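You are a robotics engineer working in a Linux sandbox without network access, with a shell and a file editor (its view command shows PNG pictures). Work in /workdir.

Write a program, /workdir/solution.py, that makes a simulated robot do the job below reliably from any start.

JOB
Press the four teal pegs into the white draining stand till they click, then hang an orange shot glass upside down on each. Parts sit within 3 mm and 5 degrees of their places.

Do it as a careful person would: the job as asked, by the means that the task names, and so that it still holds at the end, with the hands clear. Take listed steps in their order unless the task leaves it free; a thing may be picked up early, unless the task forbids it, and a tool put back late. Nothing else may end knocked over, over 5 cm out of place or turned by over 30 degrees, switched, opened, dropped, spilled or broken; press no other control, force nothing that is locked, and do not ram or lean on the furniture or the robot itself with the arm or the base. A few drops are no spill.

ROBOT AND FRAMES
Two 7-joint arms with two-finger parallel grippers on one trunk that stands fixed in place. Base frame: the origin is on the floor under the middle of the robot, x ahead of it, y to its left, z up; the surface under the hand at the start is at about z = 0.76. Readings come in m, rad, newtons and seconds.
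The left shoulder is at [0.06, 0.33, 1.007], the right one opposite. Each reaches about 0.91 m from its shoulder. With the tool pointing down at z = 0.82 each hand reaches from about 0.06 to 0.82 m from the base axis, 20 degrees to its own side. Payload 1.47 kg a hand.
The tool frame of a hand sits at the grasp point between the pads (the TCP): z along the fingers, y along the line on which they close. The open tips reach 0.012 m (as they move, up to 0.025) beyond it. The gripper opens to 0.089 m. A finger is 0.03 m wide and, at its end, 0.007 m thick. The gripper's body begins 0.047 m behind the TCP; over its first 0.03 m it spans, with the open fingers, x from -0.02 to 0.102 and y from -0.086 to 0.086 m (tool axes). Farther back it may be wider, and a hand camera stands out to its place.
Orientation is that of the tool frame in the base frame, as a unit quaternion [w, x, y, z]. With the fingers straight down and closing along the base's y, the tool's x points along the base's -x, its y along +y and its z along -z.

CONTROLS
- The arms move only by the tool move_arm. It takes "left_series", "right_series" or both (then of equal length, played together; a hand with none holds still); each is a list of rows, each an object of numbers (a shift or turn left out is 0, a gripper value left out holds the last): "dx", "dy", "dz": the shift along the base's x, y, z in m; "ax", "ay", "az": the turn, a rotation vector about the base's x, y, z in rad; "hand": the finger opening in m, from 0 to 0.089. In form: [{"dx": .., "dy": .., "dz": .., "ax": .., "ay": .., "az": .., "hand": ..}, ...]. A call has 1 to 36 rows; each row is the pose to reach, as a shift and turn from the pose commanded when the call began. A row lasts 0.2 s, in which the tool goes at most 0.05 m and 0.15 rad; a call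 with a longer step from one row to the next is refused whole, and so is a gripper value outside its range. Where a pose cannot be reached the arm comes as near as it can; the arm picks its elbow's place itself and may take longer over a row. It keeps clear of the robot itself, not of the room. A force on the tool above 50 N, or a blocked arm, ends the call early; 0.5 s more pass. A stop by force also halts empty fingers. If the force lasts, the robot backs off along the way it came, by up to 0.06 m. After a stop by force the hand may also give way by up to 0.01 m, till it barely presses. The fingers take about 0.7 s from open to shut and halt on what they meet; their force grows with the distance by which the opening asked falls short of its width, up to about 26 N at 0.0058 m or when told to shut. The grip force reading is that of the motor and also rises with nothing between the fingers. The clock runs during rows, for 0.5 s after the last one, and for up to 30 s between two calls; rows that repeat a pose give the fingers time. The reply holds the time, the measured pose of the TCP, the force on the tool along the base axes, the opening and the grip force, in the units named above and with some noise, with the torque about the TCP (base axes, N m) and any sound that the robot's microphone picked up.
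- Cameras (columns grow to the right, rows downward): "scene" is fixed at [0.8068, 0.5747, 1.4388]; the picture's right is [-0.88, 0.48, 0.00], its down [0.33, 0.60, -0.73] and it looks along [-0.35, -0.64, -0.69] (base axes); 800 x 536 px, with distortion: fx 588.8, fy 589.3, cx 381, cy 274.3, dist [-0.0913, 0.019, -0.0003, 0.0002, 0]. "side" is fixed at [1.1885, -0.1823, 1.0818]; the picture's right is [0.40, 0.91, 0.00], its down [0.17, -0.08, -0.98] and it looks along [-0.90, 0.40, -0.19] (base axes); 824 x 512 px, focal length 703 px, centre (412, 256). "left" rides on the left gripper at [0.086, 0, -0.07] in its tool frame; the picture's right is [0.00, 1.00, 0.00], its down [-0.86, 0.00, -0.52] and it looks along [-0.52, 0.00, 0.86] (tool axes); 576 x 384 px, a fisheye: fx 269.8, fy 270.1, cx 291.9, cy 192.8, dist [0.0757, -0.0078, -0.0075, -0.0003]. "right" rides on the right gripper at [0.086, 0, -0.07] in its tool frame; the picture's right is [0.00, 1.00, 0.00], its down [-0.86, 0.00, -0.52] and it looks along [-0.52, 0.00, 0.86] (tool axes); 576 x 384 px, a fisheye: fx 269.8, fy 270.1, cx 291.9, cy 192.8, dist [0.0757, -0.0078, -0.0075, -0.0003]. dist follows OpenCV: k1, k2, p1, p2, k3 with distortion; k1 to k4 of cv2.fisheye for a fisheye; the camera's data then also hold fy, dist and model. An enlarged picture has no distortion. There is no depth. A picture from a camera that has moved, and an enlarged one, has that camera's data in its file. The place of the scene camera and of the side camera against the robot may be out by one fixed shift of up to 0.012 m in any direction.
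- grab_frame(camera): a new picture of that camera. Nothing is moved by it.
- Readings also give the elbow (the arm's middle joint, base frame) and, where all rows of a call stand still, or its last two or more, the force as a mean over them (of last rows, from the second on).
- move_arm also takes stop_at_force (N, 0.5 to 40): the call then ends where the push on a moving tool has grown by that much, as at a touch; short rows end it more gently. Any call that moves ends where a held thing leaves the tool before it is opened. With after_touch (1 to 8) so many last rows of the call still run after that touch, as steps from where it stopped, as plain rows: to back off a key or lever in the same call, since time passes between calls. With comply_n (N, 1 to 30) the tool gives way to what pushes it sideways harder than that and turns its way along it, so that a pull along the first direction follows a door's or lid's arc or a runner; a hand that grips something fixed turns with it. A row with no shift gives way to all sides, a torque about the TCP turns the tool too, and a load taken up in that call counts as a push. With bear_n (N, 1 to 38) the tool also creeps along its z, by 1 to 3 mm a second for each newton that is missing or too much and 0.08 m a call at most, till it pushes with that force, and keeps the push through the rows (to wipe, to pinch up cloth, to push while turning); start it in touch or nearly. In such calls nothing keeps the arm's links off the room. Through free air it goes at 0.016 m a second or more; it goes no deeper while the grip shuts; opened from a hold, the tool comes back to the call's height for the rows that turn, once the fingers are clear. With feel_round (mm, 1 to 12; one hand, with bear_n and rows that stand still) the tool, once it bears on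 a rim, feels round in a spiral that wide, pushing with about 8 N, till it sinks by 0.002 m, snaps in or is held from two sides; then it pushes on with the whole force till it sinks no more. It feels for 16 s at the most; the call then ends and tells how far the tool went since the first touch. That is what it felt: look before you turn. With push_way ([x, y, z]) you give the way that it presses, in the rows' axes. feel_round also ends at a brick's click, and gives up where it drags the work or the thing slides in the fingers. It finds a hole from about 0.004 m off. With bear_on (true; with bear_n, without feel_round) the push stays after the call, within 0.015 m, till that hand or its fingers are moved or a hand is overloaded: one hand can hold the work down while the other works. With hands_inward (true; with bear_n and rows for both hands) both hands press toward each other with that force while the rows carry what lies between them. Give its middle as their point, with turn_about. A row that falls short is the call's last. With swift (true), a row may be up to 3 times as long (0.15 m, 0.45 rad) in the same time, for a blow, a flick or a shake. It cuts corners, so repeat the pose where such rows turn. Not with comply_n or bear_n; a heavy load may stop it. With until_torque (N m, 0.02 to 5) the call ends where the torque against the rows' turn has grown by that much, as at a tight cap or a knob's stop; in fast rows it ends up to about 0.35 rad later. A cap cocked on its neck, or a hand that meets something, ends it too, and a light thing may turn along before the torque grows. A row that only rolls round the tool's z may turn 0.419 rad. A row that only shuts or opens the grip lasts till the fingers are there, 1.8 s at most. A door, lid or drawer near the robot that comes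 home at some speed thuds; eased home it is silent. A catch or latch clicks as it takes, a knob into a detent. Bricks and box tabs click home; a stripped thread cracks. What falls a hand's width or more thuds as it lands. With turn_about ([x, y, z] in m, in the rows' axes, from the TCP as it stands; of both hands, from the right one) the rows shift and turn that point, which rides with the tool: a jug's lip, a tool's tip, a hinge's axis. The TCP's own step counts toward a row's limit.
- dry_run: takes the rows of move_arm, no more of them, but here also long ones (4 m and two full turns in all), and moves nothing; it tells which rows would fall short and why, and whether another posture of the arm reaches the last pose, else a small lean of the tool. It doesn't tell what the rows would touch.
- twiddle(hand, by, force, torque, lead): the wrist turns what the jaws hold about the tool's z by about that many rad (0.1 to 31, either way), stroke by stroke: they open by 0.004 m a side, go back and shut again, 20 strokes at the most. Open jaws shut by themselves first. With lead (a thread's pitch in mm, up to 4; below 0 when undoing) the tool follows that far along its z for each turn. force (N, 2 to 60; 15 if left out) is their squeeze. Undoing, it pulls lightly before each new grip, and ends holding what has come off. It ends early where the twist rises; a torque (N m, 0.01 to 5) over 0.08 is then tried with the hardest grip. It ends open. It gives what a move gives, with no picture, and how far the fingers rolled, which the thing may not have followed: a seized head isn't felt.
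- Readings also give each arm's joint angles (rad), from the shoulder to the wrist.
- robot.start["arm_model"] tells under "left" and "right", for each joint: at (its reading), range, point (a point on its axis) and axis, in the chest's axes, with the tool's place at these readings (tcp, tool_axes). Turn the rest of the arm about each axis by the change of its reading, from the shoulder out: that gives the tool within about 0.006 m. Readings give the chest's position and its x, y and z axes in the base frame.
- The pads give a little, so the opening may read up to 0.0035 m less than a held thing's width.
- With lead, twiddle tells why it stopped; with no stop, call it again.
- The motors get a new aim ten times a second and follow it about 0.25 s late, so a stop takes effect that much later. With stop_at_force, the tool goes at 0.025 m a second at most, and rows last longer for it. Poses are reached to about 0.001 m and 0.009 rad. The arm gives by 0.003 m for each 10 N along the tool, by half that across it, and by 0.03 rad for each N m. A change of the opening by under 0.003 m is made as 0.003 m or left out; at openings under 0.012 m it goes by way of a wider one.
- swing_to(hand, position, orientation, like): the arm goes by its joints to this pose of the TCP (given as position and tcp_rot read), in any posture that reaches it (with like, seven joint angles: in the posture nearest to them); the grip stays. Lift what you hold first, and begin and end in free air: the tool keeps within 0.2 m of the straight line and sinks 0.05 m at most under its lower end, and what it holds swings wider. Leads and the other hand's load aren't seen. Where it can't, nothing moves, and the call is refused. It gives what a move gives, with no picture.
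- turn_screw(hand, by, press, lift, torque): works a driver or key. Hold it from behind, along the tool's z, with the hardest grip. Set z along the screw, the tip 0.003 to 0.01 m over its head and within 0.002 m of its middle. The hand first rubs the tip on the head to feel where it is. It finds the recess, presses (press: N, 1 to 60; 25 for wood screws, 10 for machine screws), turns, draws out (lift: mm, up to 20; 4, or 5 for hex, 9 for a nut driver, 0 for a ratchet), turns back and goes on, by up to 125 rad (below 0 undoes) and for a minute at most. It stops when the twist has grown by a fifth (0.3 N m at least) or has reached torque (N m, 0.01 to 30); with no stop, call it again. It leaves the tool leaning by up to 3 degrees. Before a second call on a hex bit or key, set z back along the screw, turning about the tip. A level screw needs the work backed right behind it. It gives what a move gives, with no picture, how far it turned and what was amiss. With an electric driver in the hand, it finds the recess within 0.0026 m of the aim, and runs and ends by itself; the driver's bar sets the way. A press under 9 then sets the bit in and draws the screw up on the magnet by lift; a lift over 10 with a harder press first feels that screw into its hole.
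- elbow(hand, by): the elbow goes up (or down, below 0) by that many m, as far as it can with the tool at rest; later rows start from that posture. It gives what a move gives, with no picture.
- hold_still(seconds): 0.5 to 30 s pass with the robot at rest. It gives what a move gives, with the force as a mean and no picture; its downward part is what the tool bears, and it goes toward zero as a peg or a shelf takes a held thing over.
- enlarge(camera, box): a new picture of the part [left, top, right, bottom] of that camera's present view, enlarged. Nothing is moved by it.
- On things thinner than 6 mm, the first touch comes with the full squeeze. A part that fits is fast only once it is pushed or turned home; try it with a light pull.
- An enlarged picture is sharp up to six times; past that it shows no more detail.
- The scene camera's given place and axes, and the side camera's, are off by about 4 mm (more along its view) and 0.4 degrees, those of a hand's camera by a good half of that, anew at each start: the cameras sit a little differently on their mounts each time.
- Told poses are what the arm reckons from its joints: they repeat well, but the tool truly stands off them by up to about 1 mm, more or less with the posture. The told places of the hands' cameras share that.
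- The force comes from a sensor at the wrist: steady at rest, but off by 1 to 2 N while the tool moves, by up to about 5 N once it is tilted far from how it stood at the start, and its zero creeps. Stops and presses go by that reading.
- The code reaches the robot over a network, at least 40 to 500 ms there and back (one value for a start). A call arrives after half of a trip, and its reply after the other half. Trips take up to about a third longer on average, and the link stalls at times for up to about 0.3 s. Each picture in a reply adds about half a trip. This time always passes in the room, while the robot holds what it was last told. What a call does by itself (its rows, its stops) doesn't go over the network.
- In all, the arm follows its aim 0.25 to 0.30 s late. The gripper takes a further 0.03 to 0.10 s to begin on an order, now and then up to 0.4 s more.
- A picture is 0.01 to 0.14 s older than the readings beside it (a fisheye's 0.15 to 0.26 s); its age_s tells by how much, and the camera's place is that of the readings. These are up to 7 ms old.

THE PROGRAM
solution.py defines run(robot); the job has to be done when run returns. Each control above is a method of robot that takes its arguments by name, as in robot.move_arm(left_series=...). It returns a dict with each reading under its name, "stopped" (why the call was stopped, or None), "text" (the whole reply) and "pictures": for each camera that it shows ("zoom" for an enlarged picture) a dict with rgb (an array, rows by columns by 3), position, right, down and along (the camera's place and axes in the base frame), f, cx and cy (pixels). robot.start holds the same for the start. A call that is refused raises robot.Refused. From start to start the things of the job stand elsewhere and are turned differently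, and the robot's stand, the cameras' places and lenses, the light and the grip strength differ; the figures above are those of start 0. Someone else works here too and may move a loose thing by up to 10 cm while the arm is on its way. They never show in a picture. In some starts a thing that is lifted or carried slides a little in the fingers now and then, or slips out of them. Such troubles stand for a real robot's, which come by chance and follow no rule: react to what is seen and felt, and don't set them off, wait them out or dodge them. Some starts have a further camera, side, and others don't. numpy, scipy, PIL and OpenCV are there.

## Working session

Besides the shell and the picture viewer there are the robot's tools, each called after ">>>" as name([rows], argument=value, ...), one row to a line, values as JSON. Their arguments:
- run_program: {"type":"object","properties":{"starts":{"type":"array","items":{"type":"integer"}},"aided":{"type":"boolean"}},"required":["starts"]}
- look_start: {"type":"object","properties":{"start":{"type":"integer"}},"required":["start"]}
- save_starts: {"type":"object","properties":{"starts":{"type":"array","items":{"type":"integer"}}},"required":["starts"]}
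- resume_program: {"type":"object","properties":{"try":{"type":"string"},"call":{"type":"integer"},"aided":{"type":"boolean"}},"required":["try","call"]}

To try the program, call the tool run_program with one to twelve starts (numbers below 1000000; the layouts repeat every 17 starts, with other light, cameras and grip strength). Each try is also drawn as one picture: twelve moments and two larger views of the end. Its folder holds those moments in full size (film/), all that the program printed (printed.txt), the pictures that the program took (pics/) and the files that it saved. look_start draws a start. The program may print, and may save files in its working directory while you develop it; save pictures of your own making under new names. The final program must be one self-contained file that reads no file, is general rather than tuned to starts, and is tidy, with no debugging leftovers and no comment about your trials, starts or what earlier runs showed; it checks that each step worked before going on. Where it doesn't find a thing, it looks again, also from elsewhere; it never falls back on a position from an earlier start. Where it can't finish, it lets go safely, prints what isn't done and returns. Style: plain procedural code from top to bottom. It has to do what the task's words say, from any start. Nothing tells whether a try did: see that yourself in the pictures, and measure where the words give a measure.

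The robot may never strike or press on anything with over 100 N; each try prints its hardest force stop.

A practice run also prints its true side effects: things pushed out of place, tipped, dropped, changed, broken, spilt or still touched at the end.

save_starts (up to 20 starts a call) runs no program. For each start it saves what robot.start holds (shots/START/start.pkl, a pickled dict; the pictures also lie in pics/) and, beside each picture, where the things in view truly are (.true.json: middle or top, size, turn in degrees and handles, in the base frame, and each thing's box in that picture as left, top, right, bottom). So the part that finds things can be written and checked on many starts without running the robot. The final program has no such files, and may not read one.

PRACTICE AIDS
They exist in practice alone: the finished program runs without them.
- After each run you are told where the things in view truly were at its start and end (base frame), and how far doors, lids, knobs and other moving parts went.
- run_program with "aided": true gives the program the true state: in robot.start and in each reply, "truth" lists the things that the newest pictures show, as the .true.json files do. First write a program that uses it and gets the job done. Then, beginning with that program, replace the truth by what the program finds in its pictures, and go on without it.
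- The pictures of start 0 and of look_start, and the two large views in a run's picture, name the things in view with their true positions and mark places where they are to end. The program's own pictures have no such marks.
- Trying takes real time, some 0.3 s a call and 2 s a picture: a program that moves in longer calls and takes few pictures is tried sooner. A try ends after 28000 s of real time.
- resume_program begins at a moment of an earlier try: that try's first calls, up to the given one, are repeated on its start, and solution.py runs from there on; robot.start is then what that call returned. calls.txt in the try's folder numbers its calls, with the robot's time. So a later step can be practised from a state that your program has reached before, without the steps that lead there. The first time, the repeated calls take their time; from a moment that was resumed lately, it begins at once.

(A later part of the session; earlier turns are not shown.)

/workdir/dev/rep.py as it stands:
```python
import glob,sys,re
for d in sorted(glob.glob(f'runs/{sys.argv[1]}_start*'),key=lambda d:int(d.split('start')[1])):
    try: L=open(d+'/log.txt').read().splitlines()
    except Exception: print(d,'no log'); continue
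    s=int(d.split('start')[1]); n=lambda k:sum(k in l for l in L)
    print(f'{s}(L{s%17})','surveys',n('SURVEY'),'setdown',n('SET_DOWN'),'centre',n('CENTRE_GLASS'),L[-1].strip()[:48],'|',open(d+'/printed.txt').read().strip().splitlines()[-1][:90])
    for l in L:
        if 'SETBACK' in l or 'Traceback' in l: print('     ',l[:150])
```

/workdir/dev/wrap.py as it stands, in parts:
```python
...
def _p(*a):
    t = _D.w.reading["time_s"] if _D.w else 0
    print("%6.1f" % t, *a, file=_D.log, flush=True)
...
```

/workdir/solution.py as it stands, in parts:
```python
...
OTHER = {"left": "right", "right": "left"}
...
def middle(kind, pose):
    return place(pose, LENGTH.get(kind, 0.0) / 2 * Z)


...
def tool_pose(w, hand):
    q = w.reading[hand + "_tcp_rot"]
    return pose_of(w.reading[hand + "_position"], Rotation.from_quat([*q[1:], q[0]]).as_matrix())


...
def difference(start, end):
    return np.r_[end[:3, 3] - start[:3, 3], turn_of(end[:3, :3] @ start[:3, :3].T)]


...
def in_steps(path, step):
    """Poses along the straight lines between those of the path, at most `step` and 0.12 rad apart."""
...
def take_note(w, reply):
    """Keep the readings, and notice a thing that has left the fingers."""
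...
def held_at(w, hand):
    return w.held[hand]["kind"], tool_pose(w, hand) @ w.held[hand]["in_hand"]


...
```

>>> run_program(starts=[52,54,55,57,58,60,63,64,67], aided=true)

```text
start 52: the program ran to its end; ended at 735 s after 482 calls; force stops 0; side effects: none; picture: runs/014_start52/film.png
truly, at the start (base frame, m): orange shot glass middle [0.613, 0.155, 0.781], turned 179.0 degrees; orange shot glass middle [0.561, -0.027, 0.801], turned -105.0 degrees; orange shot glass middle [0.595, -0.108, 0.801], turned -90.0 degrees; orange shot glass middle [0.595, -0.184, 0.801], turned -90.0 degrees; teal peg middle [0.669, 0.044, 0.811], turned -90.0 degrees; teal peg middle [0.669, -0.032, 0.811], turned -90.0 degrees; teal peg middle [0.669, -0.108, 0.811], turned -90.0 degrees; teal peg middle [0.669, -0.184, 0.811], turned -90.0 degrees; grey work board middle [0.69, -0.07, 0.771], turned -90.0 degrees; kitchen scale tare button middle [0.594, 0.295, 0.779], slid to -0.0 (shut 0.0, open 0.002); white draining stand middle [0.765, -0.07, 0.779], turned -90.0 degrees; round tray middle [0.71, -0.53, 0.772], turned -90.0 degrees
truly, at the end (base frame, m): orange shot glass middle [0.766, -0.184, 0.835], turned 141.0 degrees; orange shot glass middle [0.766, -0.108, 0.835], turned 124.0 degrees; orange shot glass middle [0.766, -0.033, 0.835], turned 50.0 degrees; orange shot glass middle [0.766, 0.044, 0.835], turned 50.0 degrees; teal peg middle [0.766, 0.044, 0.819], turned -80.0 degrees; teal peg middle [0.766, -0.108, 0.819], turned -100.0 degrees; teal peg middle [0.766, -0.032, 0.819], turned -81.0 degrees; teal peg middle [0.766, -0.184, 0.819], turned -89.0 degrees; kitchen scale tare button middle [0.594, 0.295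, 0.779], slid to -0.0 (shut 0.0, open 0.002); kitchen scale middle [0.68, 0.35, 0.769], turned -90.0 degrees
truly, parts that move: kitchen scale tare button slides from 0 (shut) to 2 (open) mm: -0 at the start, -0 to -0 on the way, -0 at the end; spare carton front wall turns from 0 (shut) to 90 (open) degrees: -0 at the start, -0 to -0 on the way, -0 at the end; spare carton top flap turns from 0 (shut) to 100 (open) degrees: -0 at the start, -0 to -0 on the way, -0 at the end; spare carton lid turns from 0 (shut) to 100 (open) degrees: -0 at the start, -0 to -0 on the way, -0 at the end; ink pad lid turns from 0 (shut) to 180 (open) degrees: 180 at the start, 180 to 180 on the way, 180 at the end
All four pegs are home and bear their glasses.

start 54: the program ran to its end; ended at 863 s after 534 calls; force stops 0; side effects: none; picture: runs/014_start54/film.png
truly, at the start (base frame, m): orange shot glass middle [0.545, 0.044, 0.801], turned -90.0 degrees; orange shot glass middle [0.545, -0.032, 0.801], turned -90.0 degrees; orange shot glass middle [0.545, -0.108, 0.801], turned -90.0 degrees; orange shot glass middle [0.545, -0.184, 0.801], turned -90.0 degrees; teal peg middle [0.664, 0.135, 0.772], turned 10.0 degrees; teal peg middle [0.65, -0.057, 0.781], turned 96.0 degrees; teal peg middle [0.619, -0.108, 0.811], turned -90.0 degrees; teal peg middle [0.619, -0.184, 0.811], turned -90.0 degrees; kitchen scale tare button middle [0.544, 0.295, 0.779], slid to -0.0 (shut 0.0, open 0.002); grey work board middle [0.64, -0.07, 0.771], turned -90.0 degrees
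truly, at the end (base frame, m): orange shot glass middle [0.715, -0.033, 0.835], turned 59.0 degrees; orange shot glass middle [0.716, -0.109, 0.835], turned 110.0 degrees; orange shot glass middle [0.716, -0.185, 0.835], turned 90.0 degrees; orange shot glass middle [0.716, 0.044, 0.835], turned 20.0 degrees; teal peg middle [0.716, -0.185, 0.819], turned 110.0 degrees; teal peg middle [0.716, -0.109, 0.819], turned 104.0 degrees; teal peg middle [0.716, -0.033, 0.819], turned -79.0 degrees; teal peg middle [0.716, 0.043, 0.819], turned -70.0 degrees; kitchen scale tare button middle [0.544, 0.295, 0.779], slid to -0.0 (shut 0.0, open 0.002); kitchen scale middle [0.63, 0.35, 0.769], turned -90.0 degrees; round tray middle [0.66, -0.53, 0.772], turned -90.0 degrees; microfibre cloth middle [0.63, 0.571, 0.766], its own corners [[0.524, 0.629, 0.763], [0.525, 0.624, 0.769], [0.726, 0.637, 0.769], [0.725, 0.641, 0.763]], 52% lying open; grey work board middle [0.64, -0.07, 0.771], turned -90.0 degrees
truly, parts that move: kitchen scale tare button slides from 0 (shut) to 2 (open) mm: -0 at the start, -0 to -0 on the way, -0 at the end; spare carton top flap turns from 0 (shut) to 100 (open) degrees: -0 at the start, -0 to -0 on the way, -0 at the end; spare carton front wall turns from 0 (shut) to 90 (open) degrees: -0 at the start, -0 to -0 on the way, -0 at the end; spare carton lid turns from 0 (shut) to 100 (open) degrees: -0 at the start, -0 to -0 on the way, -0 at the end; ink pad lid turns from 0 (shut) to 180 (open) degrees: 180 at the start, 180 to 180 on the way, 180 at the end
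All four pegs are home and bear their glasses.

start 55: the program ran to its end; ended at 805 s after 572 calls; force stops 0; side effects: none; picture: runs/014_start55/film.png
truly, at the start (base frame, m): orange shot glass middle [0.53, 0.125, 0.801], turned -2.0 degrees; orange shot glass middle [0.545, 0.018, 0.801], turned -90.0 degrees; orange shot glass middle [0.545, -0.058, 0.801], turned -90.0 degrees; orange shot glass middle [0.545, -0.134, 0.801], turned -90.0 degrees; teal peg middle [0.619, 0.094, 0.811], turned -90.0 degrees; teal peg middle [0.635, 0.176, 0.772], turned 105.0 degrees; teal peg middle [0.619, -0.058, 0.811], turned -90.0 degrees; teal peg middle [0.619, -0.134, 0.811], turned -90.0 degrees; kitchen scale tare button middle [0.544, 0.345, 0.779], slid to -0.0 (shut 0.0, open 0.002); grey work board middle [0.64, -0.02, 0.771], turned -90.0 degrees; kitchen scale middle [0.63, 0.4, 0.769], turned -90.0 degrees; white draining stand middle [0.715, -0.02, 0.779], turned -90.0 degrees
truly, at the end (base frame, m): orange shot glass middle [0.715, 0.094, 0.835], turned 4.0 degrees; orange shot glass middle [0.716, 0.018, 0.835], turned 60.0 degrees; orange shot glass middle [0.715, -0.057, 0.835], turned 120.0 degrees; orange shot glass middle [0.715, -0.134, 0.835], turned 91.0 degrees; teal peg middle [0.715, -0.058, 0.819], turned -109.0 degrees; teal peg middle [0.715, -0.134, 0.819], turned 148.0 degrees; teal peg middle [0.716, 0.018, 0.819], turned -70.0 degrees; teal peg middle [0.716, 0.094, 0.819], turned -70.0 degrees; kitchen scale tare button middle [0.544, 0.345, 0.779], slid to -0.0 (shut 0.0, open 0.002); kitchen scale middle [0.63, 0.4, 0.769], turned -90.0 degrees; round tray middle [0.66, -0.48, 0.772],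 turned -90.0 degrees
truly, parts that move: kitchen scale tare button slides from 0 (shut) to 2 (open) mm: -0 at the start, -0 to -0 on the way, -0 at the end; spare carton front wall turns from 0 (shut) to 90 (open) degrees: -0 at the start, -0 to -0 on the way, -0 at the end; spare carton top flap turns from 0 (shut) to 100 (open) degrees: -0 at the start, -0 to -0 on the way, -0 at the end; spare carton lid turns from 0 (shut) to 100 (open) degrees: -0 at the start, -0 to -0 on the way, -0 at the end; ink pad lid turns from 0 (shut) to 180 (open) degrees: 180 at the start, 180 to 180 on the way, 180 at the end
Setback: a glass isn't where it was.
All four pegs are home and bear their glasses.

start 57: the program ran to its end; ended at 710 s after 488 calls; force stops 0; side effects: none; picture: runs/014_start57/film.png
truly, at the start (base frame, m): orange shot glass middle [0.581, 0.061, 0.801], turned 159.0 degrees; orange shot glass middle [0.595, -0.032, 0.801], turned -90.0 degrees; orange shot glass middle [0.595, -0.108, 0.801], turned -90.0 degrees; orange shot glass middle [0.595, -0.184, 0.801], turned -90.0 degrees; teal peg middle [0.669, 0.044, 0.811], turned -90.0 degrees; teal peg middle [0.669, -0.032, 0.811], turned -90.0 degrees; teal peg middle [0.669, -0.108, 0.811], turned -90.0 degrees; teal peg middle [0.669, -0.184, 0.811], turned -90.0 degrees; kitchen scale tare button middle [0.594, 0.295, 0.779], slid to -0.0 (shut 0.0, open 0.002); kitchen scale middle [0.68, 0.35, 0.769], turned -90.0 degrees; grey work board middle [0.69, -0.07, 0.771], turned -90.0 degrees
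truly, at the end (base frame, m): orange shot glass middle [0.765, 0.044, 0.835], turned -179.0 degrees; orange shot glass middle [0.766, -0.108, 0.835], turned 110.0 degrees; orange shot glass middle [0.765, -0.184, 0.835], turned 100.0 degrees; orange shot glass middle [0.766, -0.032, 0.835], turned 50.0 degrees; teal peg middle [0.765, 0.044, 0.819], turned -80.0 degrees; teal peg middle [0.765, -0.032, 0.819], turned -90.0 degrees; teal peg middle [0.765, -0.108, 0.819], turned -90.0 degrees; teal peg middle [0.765, -0.184, 0.819], turned -99.0 degrees; kitchen scale tare button middle [0.594, 0.295, 0.779], slid to -0.0 (shut 0.0, open 0.002); kitchen scale middle [0.68, 0.35, 0.769], turned -90.0 degrees
truly, parts that move: kitchen scale tare button slides from 0 (shut) to 2 (open) mm: -0 at the start, -0 to -0 on the way, -0 at the end; spare carton front wall turns from 0 (shut) to 90 (open) degrees: -0 at the start, -0 to -0 on the way, -0 at the end; spare carton top flap turns from 0 (shut) to 100 (open) degrees: -0 at the start, -0 to -0 on the way, -0 at the end; spare carton lid turns from 0 (shut) to 100 (open) degrees: -0 at the start, -0 to -0 on the way, -0 at the end; ink pad lid turns from 0 (shut) to 180 (open) degrees: 180 at the start, 180 to 180 on the way, 180 at the end
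All four pegs are home and bear their glasses.

start 58: the program ran to its end; ended at 806 s after 478 calls; force stops 0; side effects: none; picture: runs/014_start58/film.png
truly, at the start (base frame, m): orange shot glass middle [0.545, 0.094, 0.801], turned -90.0 degrees; orange shot glass middle [0.509, 0.019, 0.801], turned 140.0 degrees; orange shot glass middle [0.545, -0.058, 0.801], turned -90.0 degrees; orange shot glass middle [0.545, -0.134, 0.801], turned -90.0 degrees; teal peg middle [0.619, 0.094, 0.811], turned -90.0 degrees; teal peg middle [0.619, 0.018, 0.811], turned -90.0 degrees; teal peg middle [0.619, -0.058, 0.811], turned -90.0 degrees; teal peg middle [0.619, -0.134, 0.811], turned -90.0 degrees; grey work board middle [0.64, -0.02, 0.771], turned -90.0 degrees; kitchen scale tare button middle [0.544, 0.345, 0.779], slid to -0.0 (shut 0.0, open 0.002); white draining stand middle [0.715, -0.02, 0.779], turned -90.0 degrees
truly, at the end (base frame, m): orange shot glass middle [0.715, 0.094, 0.835], turned 70.0 degrees; orange shot glass middle [0.716, -0.058, 0.835], turned 50.0 degrees; orange shot glass middle [0.715, 0.018, 0.835], turned -100.0 degrees; orange shot glass middle [0.715, -0.135, 0.835], turned 80.0 degrees; teal peg middle [0.715, -0.134, 0.819], turned -120.0 degrees; teal peg middle [0.715, -0.058, 0.819], turned -101.0 degrees; teal peg middle [0.715, 0.018, 0.819], turned -70.0 degrees; teal peg middle [0.715, 0.094, 0.819], turned -60.0 degrees; kitchen scale tare button middle [0.544, 0.345, 0.779], slid to -0.0 (shut 0.0, open 0.002); kitchen scale middle [0.63, 0.4, 0.769], turned -90.0 degrees; round tray middle [0.66, -0.48, 0.772], turned -90.0 degrees
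truly, parts that move: kitchen scale tare button slides from 0 (shut) to 2 (open) mm: -0 at the start, -0 to -0 on the way, -0 at the end; spare carton top flap turns from 0 (shut) to 100 (open) degrees: -0 at the start, -0 to -0 on the way, -0 at the end; spare carton front wall turns from 0 (shut) to 90 (open) degrees: -0 at the start, -0 to -0 on the way, -0 at the end; ink pad lid turns from 0 (shut) to 180 (open) degrees: 180 at the start, 180 to 180 on the way, 180 at the end
All four pegs are home and bear their glasses.

start 60: the program ran to its end; ended at 912 s after 518 calls; force stops 0; side effects: none; picture: runs/014_start60/film.png
truly, at the start (base frame, m): orange shot glass middle [0.528, 0.118, 0.801], turned -54.0 degrees; orange shot glass middle [0.545, 0.018, 0.801], turned -90.0 degrees; orange shot glass middle [0.545, -0.058, 0.801], turned -90.0 degrees; orange shot glass middle [0.545, -0.134, 0.801], turned -90.0 degrees; teal peg middle [0.637, 0.133, 0.777], turned 165.0 degrees; teal peg middle [0.619, 0.018, 0.811], turned -90.0 degrees; teal peg middle [0.619, -0.058, 0.811], turned -90.0 degrees; teal peg middle [0.619, -0.134, 0.811], turned -90.0 degrees; kitchen scale tare button middle [0.544, 0.345, 0.779], slid to -0.0 (shut 0.0, open 0.002); grey work board middle [0.64, -0.02, 0.771], turned -90.0 degrees; kitchen scale middle [0.63, 0.4, 0.769], turned -90.0 degrees; white draining stand middle [0.715, -0.02, 0.779], turned -90.0 degrees
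truly, at the end (base frame, m): orange shot glass middle [0.716, -0.134, 0.835], turned -122.0 degrees; orange shot glass middle [0.716, 0.017, 0.835], turned 60.0 degrees; orange shot glass middle [0.717, -0.058, 0.835], turned 101.0 degrees; orange shot glass middle [0.716, 0.094, 0.835], turned -70.0 degrees; teal peg middle [0.716, -0.058, 0.819], turned 123.0 degrees; teal peg middle [0.716, -0.134, 0.819], turned -100.0 degrees; teal peg middle [0.716, 0.018, 0.819], turned -70.0 degrees; teal peg middle [0.716, 0.094, 0.819], turned -70.0 degrees; kitchen scale tare button middle [0.544, 0.345, 0.779], slid to -0.0 (shut 0.0, open 0.002); kitchen scale middle [0.63, 0.4, 0.769], turned -90.0 degrees; round tray middle [0.66, -0.48, 0.772], turned -90.0 degrees
truly, parts that move: kitchen scale tare button slides from 0 (shut) to 2 (open) mm: -0 at the start, -0 to -0 on the way, -0 at the end; spare carton front wall turns from 0 (shut) to 90 (open) degrees: -0 at the start, -0 to -0 on the way, -0 at the end; spare carton top flap turns from 0 (shut) to 100 (open) degrees: -0 at the start, -0 to -0 on the way, -0 at the end; ink pad lid turns from 0 (shut) to 180 (open) degrees: 180 at the start, 180 to 180 on the way, 180 at the end
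All four pegs are home and bear their glasses.

start 63: the program ran to its end; ended at 886 s after 517 calls; force stops 0; side effects: none; picture: runs/014_start63/film.png
truly, at the start (base frame, m): orange shot glass middle [0.448, 0.078, 0.781], turned 82.0 degrees; orange shot glass middle [0.545, 0.018, 0.801], turned -90.0 degrees; orange shot glass middle [0.545, -0.058, 0.801], turned -90.0 degrees; orange shot glass middle [0.545, -0.134, 0.801], turned -90.0 degrees; teal peg middle [0.665, 0.062, 0.79], turned -89.0 degrees; teal peg middle [0.661, 0.194, 0.772], turned 49.0 degrees; teal peg middle [0.619, -0.058, 0.811], turned -90.0 degrees; teal peg middle [0.619, -0.134, 0.811], turned -90.0 degrees; kitchen scale tare button middle [0.544, 0.345, 0.779], slid to -0.0 (shut 0.0, open 0.002); grey work board middle [0.64, -0.02, 0.771], turned -90.0 degrees; kitchen scale middle [0.63, 0.4, 0.769], turned -90.0 degrees
truly, at the end (base frame, m): orange shot glass middle [0.715, -0.134, 0.835], turned 93.0 degrees; orange shot glass middle [0.716, 0.017, 0.835], turned 60.0 degrees; orange shot glass middle [0.715, 0.093, 0.835], turned -100.0 degrees; orange shot glass middle [0.716, -0.059, 0.835], turned 80.0 degrees; teal peg middle [0.716, -0.058, 0.819], turned -95.0 degrees; teal peg middle [0.716, -0.134, 0.819], turned 117.0 degrees; teal peg middle [0.716, 0.018, 0.819], turned -70.0 degrees; teal peg middle [0.716, 0.094, 0.819], turned -71.0 degrees; kitchen scale tare button middle [0.544, 0.345, 0.779], slid to -0.0 (shut 0.0, open 0.002); kitchen scale middle [0.63, 0.4, 0.769], turned -90.0 degrees; round tray middle [0.66, -0.48, 0.772], turned -90.0 degrees
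truly, parts that move: kitchen scale tare button slides from 0 (shut) to 2 (open) mm: -0 at the start, -0 to -0 on the way, -0 at the end; spare carton top flap turns from 0 (shut) to 100 (open) degrees: -0 at the start, -0 to -0 on the way, -0 at the end; spare carton front wall turns from 0 (shut) to 90 (open) degrees: -0 at the start, -0 to -0 on the way, -0 at the end; spare carton lid turns from 0 (shut) to 100 (open) degrees: -0 at the start, -0 to -0 on the way, -0 at the end; ink pad lid turns from 0 (shut) to 180 (open) degrees: 180 at the start, 180 to 180 on the way, 180 at the end
All four pegs are home and bear their glasses.

start 64: the program ran to its end; ended at 764 s after 529 calls; force stops 0; side effects: none; picture: runs/014_start64/film.png
truly, at the start (base frame, m): orange shot glass middle [0.585, 0.141, 0.801], turned 50.0 degrees; orange shot glass middle [0.447, 0.118, 0.781], turned -95.0 degrees; orange shot glass middle [0.545, 0.042, 0.801], turned -90.0 degrees; orange shot glass middle [0.545, -0.034, 0.801], turned -90.0 degrees; teal peg middle [0.611, 0.284, 0.772], turned -57.0 degrees; teal peg middle [0.661, 0.271, 0.772], turned -149.0 degrees; teal peg middle [0.619, 0.042, 0.811], turned -90.0 degrees; teal peg middle [0.619, -0.034, 0.811], turned -90.0 degrees; kitchen scale tare button middle [0.544, 0.445, 0.779], slid to -0.0 (shut 0.0, open 0.002); grey work board middle [0.64, 0.08, 0.771], turned -90.0 degrees
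truly, at the end (base frame, m): orange shot glass middle [0.716, 0.194, 0.835], turned -60.0 degrees; orange shot glass middle [0.715, -0.035, 0.835], turned -136.0 degrees; orange shot glass middle [0.716, 0.118, 0.835], turned 70.0 degrees; orange shot glass middle [0.716, 0.042, 0.835], turned 110.0 degrees; teal peg middle [0.716, -0.034, 0.819], turned 142.0 degrees; teal peg middle [0.716, 0.042, 0.819], turned 145.0 degrees; teal peg middle [0.716, 0.118, 0.819], turned -80.0 degrees; teal peg middle [0.715, 0.194, 0.819], turned -60.0 degrees; kitchen scale tare button middle [0.544, 0.445, 0.779], slid to -0.0 (shut 0.0, open 0.002); round tray middle [0.66, -0.38, 0.772], turned -90.0 degrees; kitchen scale middle [0.63, 0.5, 0.769], turned -90.0 degrees; grey work board middle [0.64, 0.08, 0.771], turned -90.0 degrees
truly, parts that move: kitchen scale tare button slides from 0 (shut) to 2 (open) mm: -0 at the start, -0 to -0 on the way, -0 at the end; spare carton front wall turns from 0 (shut) to 90 (open) degrees: -0 at the start, -0 to -0 on the way, -0 at the end; spare carton top flap turns from 0 (shut) to 100 (open) degrees: -0 at the start, -0 to -0 on the way, -0 at the end; ink pad lid turns from 0 (shut) to 180 (open) degrees: 180 at the start, 180 to 180 on the way, 180 at the end; spare carton lid turns from 0 (shut) to 100 (open) degrees: -0 at the start, -0 to -0 on the way, -0 at the end
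All four pegs are home and bear their glasses.

start 67: the program ran to its end; ended at 802 s after 536 calls; force stops 0; side effects: none; picture: runs/014_start67/film.png
truly, at the start (base frame, m): orange shot glass middle [0.535, 0.112, 0.801], turned 93.0 degrees; orange shot glass middle [0.585, 0.035, 0.801], turned -179.0 degrees; orange shot glass middle [0.545, -0.058, 0.801], turned -90.0 degrees; orange shot glass middle [0.545, -0.134, 0.801], turned -90.0 degrees; teal peg middle [0.655, 0.047, 0.781], turned -1.0 degrees; teal peg middle [0.624, 0.192, 0.772], turned 127.0 degrees; teal peg middle [0.619, -0.058, 0.811], turned -90.0 degrees; teal peg middle [0.619, -0.134, 0.811], turned -90.0 degrees; kitchen scale tare button middle [0.544, 0.345, 0.779], slid to -0.0 (shut 0.0, open 0.002); grey work board middle [0.64, -0.02, 0.771], turned -90.0 degrees
truly, at the end (base frame, m): orange shot glass middle [0.716, 0.093, 0.835], turned -104.0 degrees; orange shot glass middle [0.716, 0.017, 0.835], turned 149.0 degrees; orange shot glass middle [0.715, -0.058, 0.835], turned 120.0 degrees; orange shot glass middle [0.715, -0.134, 0.835], turned 90.0 degrees; teal peg middle [0.716, -0.058, 0.819], turned 156.0 degrees; teal peg middle [0.715, -0.134, 0.819], turned 114.0 degrees; teal peg middle [0.716, 0.018, 0.819], turned -70.0 degrees; teal peg middle [0.716, 0.094, 0.819], turned -60.0 degrees; kitchen scale tare button middle [0.544, 0.345, 0.779], slid to -0.0 (shut 0.0, open 0.002); kitchen scale middle [0.63, 0.4, 0.769], turned -90.0 degrees; round tray middle [0.66, -0.48, 0.772], turned -90.0 degrees
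truly, parts that move: kitchen scale tare button slides from 0 (shut) to 2 (open) mm: -0 at the start, -0 to -0 on the way, -0 at the end; spare carton top flap turns from 0 (shut) to 100 (open) degrees: -0 at the start, -0 to -0 on the way, -0 at the end; spare carton front wall turns from 0 (shut) to 90 (open) degrees: -0 at the start, -0 to -0 on the way, -0 at the end; ink pad lid turns from 0 (shut) to 180 (open) degrees: 180 at the start, 180 to 180 on the way, 180 at the end
All four pegs are home and bear their glasses.
```

```bash
cd /workdir && python3 dev/rep.py 014 && python3 dev/stat.py 014 | grep -v "heard: snap" | cut -c1-170
```

```text
52(L1) surveys 2 setdown 0 centre 0 735.0 END real 856 cpu 108 mem 284 | All four pegs are home and bear their glasses.
54(L3) surveys 2 setdown 1 centre 0 862.6 END real 1007 cpu 144 mem 281 | All four pegs are home and bear their glasses.
55(L4) surveys 3 setdown 0 centre 0 804.9 END real 960 cpu 141 mem 280 | All four pegs are home and bear their glasses.
       358.2 SETBACK a glass isn't where it was
57(L6) surveys 2 setdown 0 centre 0 709.8 END real 830 cpu 106 mem 285 | All four pegs are home and bear their glasses.
58(L7) surveys 2 setdown 0 centre 0 805.6 END real 916 cpu 107 mem 285 | All four pegs are home and bear their glasses.
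60(L9) surveys 2 setdown 1 centre 0 912.1 END real 1010 cpu 133 mem 284 | All four pegs are home and bear their glasses.
63(L12) surveys 2 setdown 0 centre 0 885.9 END real 1032 cpu 135 mem 279 | All four pegs are home and bear their glasses.
64(L13) surveys 2 setdown 0 centre 0 764.1 END real 940 cpu 132 mem 277 | All four pegs are home and bear their glasses.
67(L16) surveys 2 setdown 1 centre 0 802.3 END real 974 cpu 145 mem 281 | All four pegs are home and bear their glasses.
('again', 'glass', 1) 110 score [0.15 0.54 0.7 ] moved [0.6 1.3 2.1] deg [0.  0.8] errxy [ 1.   1.6 62.8]
('again', 'peg', 1) 150 score [0.54 0.6  0.81] moved [0.6 1.2 2.3] deg [0.1 1. ] errxy [0.9 1.6 2.3]
('again', 'socket', 1) 38 score [0.59 0.61 0.76] moved [0.8 1.6 2.7] deg [0. 0.] errxy [0.8 1.6 2.2]
('held', 'glass', 1) 108 score [0.44 0.5  0.61] moved [1.4 3.  6.2] deg [1.6 4.4] errxy [0.9 1.8 3.6]
('held', 'glass', 2) 72 score [0.39 0.42 0.52] moved [0.9 2.7 3.6] deg [1.7 4.3] errxy [1.1 2.2 3.4]
('held', 'peg', 1) 87 score [0.41 0.45 0.73] moved [0.7 1.3 3.2] deg [0.9 2. ] errxy [0.8 1.5 2.2]
('held', 'peg', 2) 20 score [0.42 0.49 0.58] moved [0.7 1.5 1.6] deg [1.2 2.6] errxy [0.6 1.3 1.7]
{'SURVEY': 19, 'STOCK': 19, 'PICK': 76, 'INSERT_PEG': 36, 'PRESS_PEG': 36, 'blocked': 6, 'HAND_OVER': 46, 'HANG_GLASS': 36, 'SET_DOWN': 3, 'SETBACK': 1}
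snaps [ 1  1  1  2  2  4 15 16 18 18 18 19 19 19 20 21 21 22 22 22 23 23 24 24
 24 25 25 25 37 37 37 38 38 38 38 38]
014_start52 INSERT_PEG touch 2  135.3    #86 
014_start52 INSERT_PEG touch 2  195.6    #129
014_start52 INSERT_PEG touch 3  208.2    #137
014_start52 INSERT_PEG touch 2  326.9    #222
014_start52 HAND_OVER 403.0    held glass v[57, 58] score 0.39 moved[-0.2  0.1  0.1] 0.5deg err[-1.3  0.5 -0.3] tilt109/110
014_start55 SETBACK 358.2    again glass v[56] score 0.15 moved[-0.4  0.6  0. ] 0.0deg err[-55.4  29.6  -0.6] tilt0/0
014_start55 HANG_GLASS 573.2    held glass v[105] score 0.58 moved[-0.8 -1.1 -6.1] 1.4deg err[ 0.2 -0.9 -0.8] tilt179/178
014_start58 INSERT_PEG touch 2  144.1    #84 
014_start58 INSERT_PEG touch 2  210.9    #126
014_start63 HANG_GLASS touch 2  536.3    #317
014_start64 INSERT_PEG touch 2  353.9    #249
014_start64 INSERT_PEG touch 3  365.4    #257
014_start64 HANG_GLASS 442.5    held glass v[69] score 0.61 moved[-1.1  0.9  4.5] 1.1deg err[-0.4 -0.5  3.4] tilt179/179
```

```bash
cd /workdir && cat > dev/inject.py <<'E'

# ================= development: drop a held thing now and then =================
_I = SimpleNamespace(rng=None, plan=None, count={"peg": 0, "glass": 0})
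_move0 = move
def move(w, hand, path, step=0.04, **o):
    if _I.rng is None:
        _I.rng = np.random.default_rng(int(np.asarray(w.robot.start["pictures"]["scene"]["rgb"]).sum()))
        _I.plan = {"peg": int(_I.rng.integers(1, 6)), "glass": int(_I.rng.integers(1, 12))}
    t = w.held[hand]
    if t and not w.held[OTHER[hand]] and not o and np.linalg.norm(difference(tool_pose(w, hand), path[-1])[:3]) > 0.07:
        _I.count[t["kind"]] += 1
        if _I.count[t["kind"]] == _I.plan[t["kind"]]:
            poses = in_steps([tool_pose(w, hand)] + path, step)
            n = int(_I.rng.integers(1, len(poses) + 1))
            _move0(w, hand, poses[:n], 0.05)
            _p("INJECT drop", hand, t["kind"], middle(*held_at(w, hand)).round(3))
            w.robot.move_arm(**{hand + "_series": [{"hand": min(t["width"] + 0.02, 0.089)}]})
            take_note(w, w.robot.move_arm(**{hand + "_series": [{"hand": 0.0}]}))
            return "the thing left the tool"
    return _move0(w, hand, path, step, **o)
E
cat > dev/build.sh <<'E'
#!/bin/bash
cd /workdir
python3 - "$@" <<'P'
import glob,sys
s='\n\n'.join(open(f).read() for f in sorted(glob.glob('src/*.py')))
if 'final' not in sys.argv: s+=open('dev/wrap.py').read()
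if 'inject' in sys.argv: s+=open('dev/inject.py').read()
open('solution.py','w').write(s)
compile(s,'solution.py','exec')
P
E
dev/build.sh inject && tail -5 solution.py
```

```text
            _p("INJECT drop", hand, t["kind"], middle(*held_at(w, hand)).round(3))
            w.robot.move_arm(**{hand + "_series": [{"hand": min(t["width"] + 0.02, 0.089)}]})
            take_note(w, w.robot.move_arm(**{hand + "_series": [{"hand": 0.0}]}))
            return "the thing left the tool"
    return _move0(w, hand, path, step, **o)
```

>>> run_program(starts=[68,70,74,75,78,81,83,84], aided=true)

```text
start 68: the program ran to its end; ended at 1087 s after 718 calls; force stops 0; side effects: none; picture: runs/015_start68/film.png
truly, at the start (base frame, m): orange shot glass middle [0.482, 0.243, 0.781], turned 80.0 degrees; orange shot glass middle [0.503, 0.169, 0.781], turned -94.0 degrees; orange shot glass middle [0.595, 0.042, 0.801], turned -90.0 degrees; orange shot glass middle [0.595, -0.034, 0.801], turned -90.0 degrees; teal peg middle [0.692, 0.24, 0.777], turned 41.0 degrees; teal peg middle [0.669, 0.118, 0.811], turned -90.0 degrees; teal peg middle [0.669, 0.042, 0.811], turned -90.0 degrees; teal peg middle [0.669, -0.034, 0.811], turned -90.0 degrees; grey work board middle [0.69, 0.08, 0.771], turned -90.0 degrees; kitchen scale tare button middle [0.594, 0.445, 0.779], slid to -0.0 (shut 0.0, open 0.002); white draining stand middle [0.765, 0.08, 0.779], turned -90.0 degrees
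truly, at the end (base frame, m): orange shot glass middle [0.766, -0.034, 0.835], turned 65.0 degrees; orange shot glass middle [0.766, 0.043, 0.835], turned -113.0 degrees; orange shot glass middle [0.766, 0.118, 0.835], turned 70.0 degrees; orange shot glass middle [0.765, 0.193, 0.835], turned 100.0 degrees; teal peg middle [0.766, 0.042, 0.819], turned 125.0 degrees; teal peg middle [0.766, 0.194, 0.819], turned -80.0 degrees; teal peg middle [0.766, 0.118, 0.819], turned -81.0 degrees; teal peg middle [0.766, -0.034, 0.819], turned -100.0 degrees; kitchen scale tare button middle [0.594, 0.445, 0.779], slid to -0.0 (shut 0.0, open 0.002); round tray middle [0.71, -0.38, 0.772], turned -90.0 degrees; kitchen scale middle [0.68, 0.5, 0.769], turned -90.0 degrees
truly, parts that move: kitchen scale tare button slides from 0 (shut) to 2 (open) mm: -0 at the start, -0 to -0 on the way, -0 at the end; spare carton front wall turns from 0 (shut) to 90 (open) degrees: -0 at the start, -0 to -0 on the way, -0 at the end; spare carton top flap turns from 0 (shut) to 100 (open) degrees: -0 at the start, -0 to -0 on the way, -0 at the end; spare carton lid turns from 0 (shut) to 100 (open) degrees: -0 at the start, -0 to -0 on the way, -0 at the end; ink pad lid turns from 0 (shut) to 180 (open) degrees: 180 at the start, 180 to 180 on the way, 180 at the end
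Setback: a peg has slipped out of the left hand.
Setback: a glass has slipped out of the right hand.
All four pegs are home and bear their glasses.

start 70: the program ran to its end; ended at 1113 s after 698 calls; force stops 0; side effects: none; picture: runs/015_start70/film.png
truly, at the start (base frame, m): orange shot glass middle [0.606, 0.209, 0.781], turned -178.0 degrees; orange shot glass middle [0.566, 0.027, 0.801], turned 131.0 degrees; orange shot glass middle [0.595, -0.058, 0.801], turned -90.0 degrees; orange shot glass middle [0.595, -0.134, 0.801], turned -90.0 degrees; teal peg middle [0.682, 0.2, 0.772], turned 117.0 degrees; teal peg middle [0.669, 0.018, 0.811], turned -90.0 degrees; teal peg middle [0.669, -0.058, 0.811], turned -90.0 degrees; teal peg middle [0.669, -0.134, 0.811], turned -90.0 degrees; kitchen scale tare button middle [0.594, 0.345, 0.779], slid to -0.0 (shut 0.0, open 0.002); grey work board middle [0.69, -0.02, 0.771], turned -90.0 degrees; white draining stand middle [0.765, -0.02, 0.779], turned -90.0 degrees; kitchen scale middle [0.68, 0.4, 0.769], turned -90.0 degrees
truly, at the end (base frame, m): orange shot glass middle [0.766, -0.134, 0.835], turned 153.0 degrees; orange shot glass middle [0.765, 0.018, 0.835], turned -121.0 degrees; orange shot glass middle [0.765, -0.058, 0.835], turned 110.0 degrees; orange shot glass middle [0.766, 0.094, 0.835], turned 60.0 degrees; teal peg middle [0.765, -0.134, 0.819], turned 129.0 degrees; teal peg middle [0.766, 0.018, 0.819], turned -90.0 degrees; teal peg middle [0.766, 0.094, 0.819], turned -59.0 degrees; teal peg middle [0.766, -0.058, 0.819], turned -80.0 degrees; kitchen scale tare button middle [0.594, 0.345, 0.779], slid to -0.0 (shut 0.0, open 0.002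); kitchen scale middle [0.68, 0.4, 0.769], turned -90.0 degrees; round tray middle [0.71, -0.48, 0.772], turned -90.0 degrees
truly, parts that move: kitchen scale tare button slides from 0 (shut) to 2 (open) mm: -0 at the start, -0 to -0 on the way, -0 at the end; spare carton front wall turns from 0 (shut) to 90 (open) degrees: -0 at the start, -0 to -0 on the way, -0 at the end; spare carton top flap turns from 0 (shut) to 100 (open) degrees: -0 at the start, -0 to -0 on the way, -0 at the end; spare carton lid turns from 0 (shut) to 100 (open) degrees: -0 at the start, -0 to -0 on the way, -0 at the end; ink pad lid turns from 0 (shut) to 180 (open) degrees: 180 at the start, 180 to 180 on the way, 180 at the end
Setback: a peg has slipped out of the left hand.
Setback: a glass has slipped out of the right hand.
All four pegs are home and bear their glasses.

start 74: the program ran to its end; ended at 921 s after 628 calls; force stops 0; side effects: none; picture: runs/015_start74/film.png
truly, at the start (base frame, m): orange shot glass middle [0.581, 0.061, 0.801], turned 159.0 degrees; orange shot glass middle [0.595, -0.032, 0.801], turned -90.0 degrees; orange shot glass middle [0.595, -0.108, 0.801], turned -90.0 degrees; orange shot glass middle [0.595, -0.184, 0.801], turned -90.0 degrees; teal peg middle [0.669, 0.044, 0.811], turned -90.0 degrees; teal peg middle [0.669, -0.032, 0.811], turned -90.0 degrees; teal peg middle [0.669, -0.108, 0.811], turned -90.0 degrees; teal peg middle [0.669, -0.184, 0.811], turned -90.0 degrees; kitchen scale tare button middle [0.594, 0.295, 0.779], slid to -0.0 (shut 0.0, open 0.002); grey work board middle [0.69, -0.07, 0.771], turned -90.0 degrees
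truly, at the end (base frame, m): orange shot glass middle [0.765, -0.032, 0.835], turned -80.0 degrees; orange shot glass middle [0.765, -0.184, 0.835], turned 105.0 degrees; orange shot glass middle [0.765, -0.108, 0.835], turned 140.0 degrees; orange shot glass middle [0.765, 0.044, 0.835], turned 49.0 degrees; teal peg middle [0.765, 0.044, 0.819], turned -79.0 degrees; teal peg middle [0.765, -0.108, 0.819], turned -99.0 degrees; teal peg middle [0.765, -0.032, 0.819], turned -80.0 degrees; teal peg middle [0.765, -0.184, 0.819], turned -90.0 degrees; kitchen scale tare button middle [0.594, 0.295, 0.779], slid to -0.0 (shut 0.0, open 0.002); kitchen scale middle [0.68, 0.35, 0.769], turned -90.0 degrees
truly, parts that move: kitchen scale tare button slides from 0 (shut) to 2 (open) mm: -0 at the start, -0 to -0 on the way, -0 at the end; spare carton front wall turns from 0 (shut) to 90 (open) degrees: -0 at the start, -0 to -0 on the way, -0 at the end; spare carton top flap turns from 0 (shut) to 100 (open) degrees: -0 at the start, -0 to -0 on the way, -0 at the end; spare carton lid turns from 0 (shut) to 100 (open) degrees: -0 at the start, -0 to -0 on the way, -0 at the end; ink pad lid turns from 0 (shut) to 180 (open) degrees: 180 at the start, 180 to 180 on the way, 180 at the end
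Setback: a peg has slipped out of the left hand.
Setback: a glass has slipped out of the right hand.
All four pegs are home and bear their glasses.

start 75: the program ran to its end; ended at 2352 s after 1768 calls; force stops 0; side effects: none; picture: runs/015_start75/film.png
truly, at the start (base frame, m): orange shot glass middle [0.545, 0.094, 0.801], turned -90.0 degrees; orange shot glass middle [0.509, 0.019, 0.801], turned 140.0 degrees; orange shot glass middle [0.545, -0.058, 0.801], turned -90.0 degrees; orange shot glass middle [0.545, -0.134, 0.801], turned -90.0 degrees; teal peg middle [0.619, 0.094, 0.811], turned -90.0 degrees; teal peg middle [0.619, 0.018, 0.811], turned -90.0 degrees; teal peg middle [0.619, -0.058, 0.811], turned -90.0 degrees; teal peg middle [0.619, -0.134, 0.811], turned -90.0 degrees; grey work board middle [0.64, -0.02, 0.771], turned -90.0 degrees; kitchen scale tare button middle [0.544, 0.345, 0.779], slid to -0.0 (shut 0.0, open 0.002); white draining stand middle [0.715, -0.02, 0.779], turned -90.0 degrees
truly, at the end (base frame, m): orange shot glass middle [0.716, 0.018, 0.835], turned 60.0 degrees; orange shot glass middle [0.197, 0.09, 0.066], turned -24.0 degrees; orange shot glass middle [0.716, -0.134, 0.835], turned 110.0 degrees; orange shot glass middle [0.716, 0.094, 0.835], turned -100.0 degrees; teal peg middle [0.716, -0.134, 0.819], turned -119.0 degrees; teal peg middle [0.716, -0.058, 0.819], turned -87.0 degrees; teal peg middle [0.716, 0.094, 0.819], turned -67.0 degrees; teal peg middle [0.716, 0.018, 0.819], turned 44.0 degrees; kitchen scale tare button middle [0.544, 0.345, 0.779], slid to -0.0 (shut 0.0, open 0.002); kitchen scale middle [0.63, 0.4, 0.769], turned -90.0 degrees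; round tray middle [0.66, -0.48, 0.772], turned -90.0 degrees
truly, parts that move: kitchen scale tare button slides from 0 (shut) to 2 (open) mm: -0 at the start, -0 to -0 on the way, -0 at the end; spare carton top flap turns from 0 (shut) to 100 (open) degrees: -0 at the start, -0 to -0 on the way, -0 at the end; spare carton front wall turns from 0 (shut) to 90 (open) degrees: -0 at the start, -0 to -0 on the way, -0 at the end; ink pad lid turns from 0 (shut) to 180 (open) degrees: 180 at the start, 180 to 180 on the way, 180 at the end; spare carton lid turns from 0 (shut) to 100 (open) degrees: -0 at the start, -0 to -0 on the way, -0 at the end
Setback: a peg has slipped out of the left hand.
Setback: a glass has slipped out of the right hand.
Setback: no glass can be taken.
Setback: no glass can be taken.
Setback: no glass can be taken.
Setback: no glass can be taken.
Setback: no glass can be taken.
Setback: no glass can be taken.
Setback: no glass can be taken.
Setback: no glass can be taken.
Setback: no glass can be taken.
Setback: no glass can be taken.
Setback: no glass can be taken.
Setback: no glass can be taken.
Not done: socket 2 has no glass.

start 78: the program ran to its end; ended at 1134 s after 659 calls; force stops 0; side effects: none; picture: runs/015_start78/film.png
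truly, at the start (base frame, m): orange shot glass middle [0.499, 0.063, 0.781], turned 113.0 degrees; orange shot glass middle [0.595, 0.018, 0.801], turned -90.0 degrees; orange shot glass middle [0.595, -0.058, 0.801], turned -90.0 degrees; orange shot glass middle [0.595, -0.134, 0.801], turned -90.0 degrees; teal peg middle [0.652, 0.167, 0.772], turned 97.0 degrees; teal peg middle [0.669, 0.018, 0.811], turned -90.0 degrees; teal peg middle [0.669, -0.058, 0.811], turned -90.0 degrees; teal peg middle [0.669, -0.134, 0.811], turned -90.0 degrees; grey work board middle [0.69, -0.02, 0.771], turned -90.0 degrees; kitchen scale tare button middle [0.594, 0.345, 0.779], slid to -0.0 (shut 0.0, open 0.002)
truly, at the end (base frame, m): orange shot glass middle [0.766, 0.094, 0.835], turned 91.0 degrees; orange shot glass middle [0.766, -0.134, 0.835], turned 120.0 degrees; orange shot glass middle [0.766, -0.058, 0.835], turned 140.0 degrees; orange shot glass middle [0.766, 0.018, 0.835], turned 99.0 degrees; teal peg middle [0.765, -0.134, 0.819], turned 113.0 degrees; teal peg middle [0.765, 0.018, 0.819], turned -93.0 degrees; teal peg middle [0.765, 0.094, 0.819], turned -60.0 degrees; teal peg middle [0.765, -0.058, 0.819], turned -77.0 degrees; kitchen scale tare button middle [0.594, 0.345, 0.779], slid to -0.0 (shut 0.0, open 0.002); kitchen scale middle [0.68, 0.4, 0.769], turned -90.0 degrees; round tray middle [0.71, -0.48, 0.772], turned -90.0 degrees
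truly, parts that move: kitchen scale tare button slides from 0 (shut) to 2 (open) mm: -0 at the start, -0 to -0 on the way, -0 at the end; spare carton front wall turns from 0 (shut) to 90 (open) degrees: -0 at the start, -0 to -0 on the way, -0 at the end; spare carton top flap turns from 0 (shut) to 100 (open) degrees: -0 at the start, -0 to -0 on the way, -0 at the end; spare carton lid turns from 0 (shut) to 100 (open) degrees: -0 at the start, -0 to -0 on the way, -0 at the end; ink pad lid turns from 0 (shut) to 180 (open) degrees: 180 at the start, 180 to 180 on the way, 180 at the end
Setback: a peg has slipped out of the right hand.
Setback: a glass has slipped out of the left hand.
All four pegs are home and bear their glasses.

start 81: the program ran to its end; ended at 2320 s after 1324 calls; force stops 0; side effects: none; picture: runs/015_start81/film.png
truly, at the start (base frame, m): orange shot glass middle [0.585, 0.141, 0.801], turned 50.0 degrees; orange shot glass middle [0.447, 0.118, 0.781], turned -95.0 degrees; orange shot glass middle [0.545, 0.042, 0.801], turned -90.0 degrees; orange shot glass middle [0.545, -0.034, 0.801], turned -90.0 degrees; teal peg middle [0.611, 0.284, 0.772], turned -57.0 degrees; teal peg middle [0.661, 0.271, 0.772], turned -149.0 degrees; teal peg middle [0.619, 0.042, 0.811], turned -90.0 degrees; teal peg middle [0.619, -0.034, 0.811], turned -90.0 degrees; kitchen scale tare button middle [0.544, 0.445, 0.779], slid to -0.0 (shut 0.0, open 0.002); kitchen scale middle [0.63, 0.5, 0.769], turned -90.0 degrees; grey work board middle [0.64, 0.08, 0.771], turned -90.0 degrees; white draining stand middle [0.715, 0.08, 0.779], turned -90.0 degrees
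truly, at the end (base frame, m): orange shot glass middle [0.585, 0.141, 0.801], turned 50.0 degrees; orange shot glass middle [0.447, 0.118, 0.781], turned -95.0 degrees; orange shot glass middle [0.545, 0.042, 0.801], turned -90.0 degrees; orange shot glass middle [0.545, -0.034, 0.801], turned -90.0 degrees; teal peg middle [0.19, -0.064, 0.058], turned -72.0 degrees; teal peg middle [0.715, -0.034, 0.819], turned 140.0 degrees; teal peg middle [0.715, 0.042, 0.819], turned -100.0 degrees; teal peg middle [0.715, 0.194, 0.819], turned -50.0 degrees; kitchen scale tare button middle [0.544, 0.445, 0.779], slid to -0.0 (shut 0.0, open 0.002); round tray middle [0.66, -0.38, 0.772], turned -90.0 degrees; kitchen scale middle [0.63, 0.5, 0.769], turned -90.0 degrees; grey work board middle [0.64, 0.08, 0.771], turned -90.0 degrees
truly, parts that move: kitchen scale tare button slides from 0 (shut) to 2 (open) mm: -0 at the start, -0 to -0 on the way, -0 at the end; spare carton front wall turns from 0 (shut) to 90 (open) degrees: -0 at the start, -0 to -0 on the way, -0 at the end; spare carton top flap turns from 0 (shut) to 100 (open) degrees: -0 at the start, -0 to -0 on the way, -0 at the end; ink pad lid turns from 0 (shut) to 180 (open) degrees: 180 at the start, 180 to 180 on the way, 180 at the end
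Setback: a peg has slipped out of the left hand.
Setback: no peg can be taken.
Setback: no peg can be taken.
Setback: no peg can be taken.
Setback: no peg can be taken.
Setback: a peg isn't where it was.
Setback: no peg can be taken.
Setback: a peg isn't where it was.
Setback: a peg isn't where it was.
Setback: a peg isn't where it was.
Setback: a peg isn't where it was.
Setback: no peg can be taken.
Setback: no peg can be taken.
Not done: socket 3 has no peg pressed home; socket 1 has no glass; socket 2 has no glass; socket 3 has no glass; socket 4 has no glass.

start 83: the program ran to its end; ended at 1515 s after 841 calls; force stops 0; side effects: none; picture: runs/015_start83/film.png
truly, at the start (base frame, m): orange shot glass middle [0.595, 0.044, 0.801], turned -90.0 degrees; orange shot glass middle [0.581, -0.041, 0.801], turned 158.0 degrees; orange shot glass middle [0.595, -0.108, 0.801], turned -90.0 degrees; orange shot glass middle [0.595, -0.184, 0.801], turned -90.0 degrees; teal peg middle [0.695, 0.075, 0.778], turned 41.0 degrees; teal peg middle [0.686, 0.131, 0.772], turned 41.0 degrees; teal peg middle [0.669, -0.108, 0.811], turned -90.0 degrees; teal peg middle [0.669, -0.184, 0.811], turned -90.0 degrees; kitchen scale tare button middle [0.594, 0.295, 0.779], slid to -0.0 (shut 0.0, open 0.002); grey work board middle [0.69, -0.07, 0.771], turned -90.0 degrees; kitchen scale middle [0.68, 0.35, 0.769], turned -90.0 degrees; white draining stand middle [0.765, -0.07, 0.779], turned -90.0 degrees
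truly, at the end (base frame, m): orange shot glass middle [0.765, 0.043, 0.835], turned 69.0 degrees; orange shot glass middle [0.766, -0.033, 0.835], turned 161.0 degrees; orange shot glass middle [0.766, -0.185, 0.835], turned 90.0 degrees; orange shot glass middle [0.766, -0.11, 0.835], turned -105.0 degrees; teal peg middle [0.766, -0.032, 0.819], turned -51.0 degrees; teal peg middle [0.766, -0.108, 0.819], turned 166.0 degrees; teal peg middle [0.766, 0.044, 0.819], turned 133.0 degrees; teal peg middle [0.766, -0.184, 0.819], turned -100.0 degrees; kitchen scale tare button middle [0.594, 0.295, 0.779], slid to -0.0 (shut 0.0, open 0.002); kitchen scale middle [0.68, 0.35, 0.769], turned -90.0 degrees
truly, parts that move: kitchen scale tare button slides from 0 (shut) to 2 (open) mm: -0 at the start, -0 to -0 on the way, -0 at the end; spare carton front wall turns from 0 (shut) to 90 (open) degrees: -0 at the start, -0 to -0 on the way, -0 at the end; spare carton top flap turns from 0 (shut) to 100 (open) degrees: -0 at the start, -0 to -0 on the way, -0 at the end; spare carton lid turns from 0 (shut) to 100 (open) degrees: -0 at the start, -0 to -0 on the way, -0 at the end; ink pad lid turns from 0 (shut) to 180 (open) degrees: 180 at the start, 180 to 180 on the way, 180 at the end; table carton top flap turns from 0 (shut) to 100 (open) degrees: -0 at the start, -0 to -0 on the way, -0 at the end
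Setback: a peg has slipped out of the right hand.
Setback: a glass has slipped out of the left hand.
Setback: the left arm was stopped: stopped in row 6 (left hand): the held thing left the tool; the commanded pose is now the measured one.
Setback: a glass has slipped out of the left hand.
All four pegs are home and bear their glasses.

start 84: the program ran to its end; ended at 1419 s after 750 calls; force stops 0; side effects: none; picture: runs/015_start84/film.png
truly, at the start (base frame, m): orange shot glass middle [0.535, 0.112, 0.801], turned 93.0 degrees; orange shot glass middle [0.585, 0.035, 0.801], turned -179.0 degrees; orange shot glass middle [0.545, -0.058, 0.801], turned -90.0 degrees; orange shot glass middle [0.545, -0.134, 0.801], turned -90.0 degrees; teal peg middle [0.655, 0.048, 0.781], turned -1.0 degrees; teal peg middle [0.624, 0.192, 0.772], turned 127.0 degrees; teal peg middle [0.619, -0.058, 0.811], turned -90.0 degrees; teal peg middle [0.619, -0.134, 0.811], turned -90.0 degrees; kitchen scale tare button middle [0.544, 0.345, 0.779], slid to -0.0 (shut 0.0, open 0.002); kitchen scale middle [0.63, 0.4, 0.769], turned -90.0 degrees; grey work board middle [0.64, -0.02, 0.771], turned -90.0 degrees
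truly, at the end (base frame, m): orange shot glass middle [0.716, -0.058, 0.835], turned 24.0 degrees; orange shot glass middle [0.715, 0.094, 0.835], turned 158.0 degrees; orange shot glass middle [0.716, 0.018, 0.835], turned -100.0 degrees; orange shot glass middle [0.715, -0.135, 0.835], turned 90.0 degrees; teal peg middle [0.715, -0.058, 0.819], turned 159.0 degrees; teal peg middle [0.715, -0.134, 0.819], turned 148.0 degrees; teal peg middle [0.716, 0.018, 0.819], turned -70.0 degrees; teal peg middle [0.716, 0.094, 0.819], turned -70.0 degrees; kitchen scale tare button middle [0.544, 0.345, 0.779], slid to -0.0 (shut 0.0, open 0.002); kitchen scale middle [0.63, 0.4, 0.769], turned -90.0 degrees; round tray middle [0.66, -0.48, 0.772], turned -90.0 degrees
truly, parts that move: kitchen scale tare button slides from 0 (shut) to 2 (open) mm: -0 at the start, -0 to -0 on the way, -0 at the end; spare carton top flap turns from 0 (shut) to 100 (open) degrees: -0 at the start, -0 to -0 on the way, -0 at the end; spare carton front wall turns from 0 (shut) to 90 (open) degrees: -0 at the start, -0 to -0 on the way, -0 at the end; spare carton lid turns from 0 (shut) to 100 (open) degrees: -0 at the start, -0 to -0 on the way, -0 at the end; ink pad lid turns from 0 (shut) to 180 (open) degrees: 180 at the start, 180 to 180 on the way, 180 at the end
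Setback: a peg has slipped out of the left hand.
Setback: a glass isn't where it was.
Setback: a glass has slipped out of the right hand.
All four pegs are home and bear their glasses.
```

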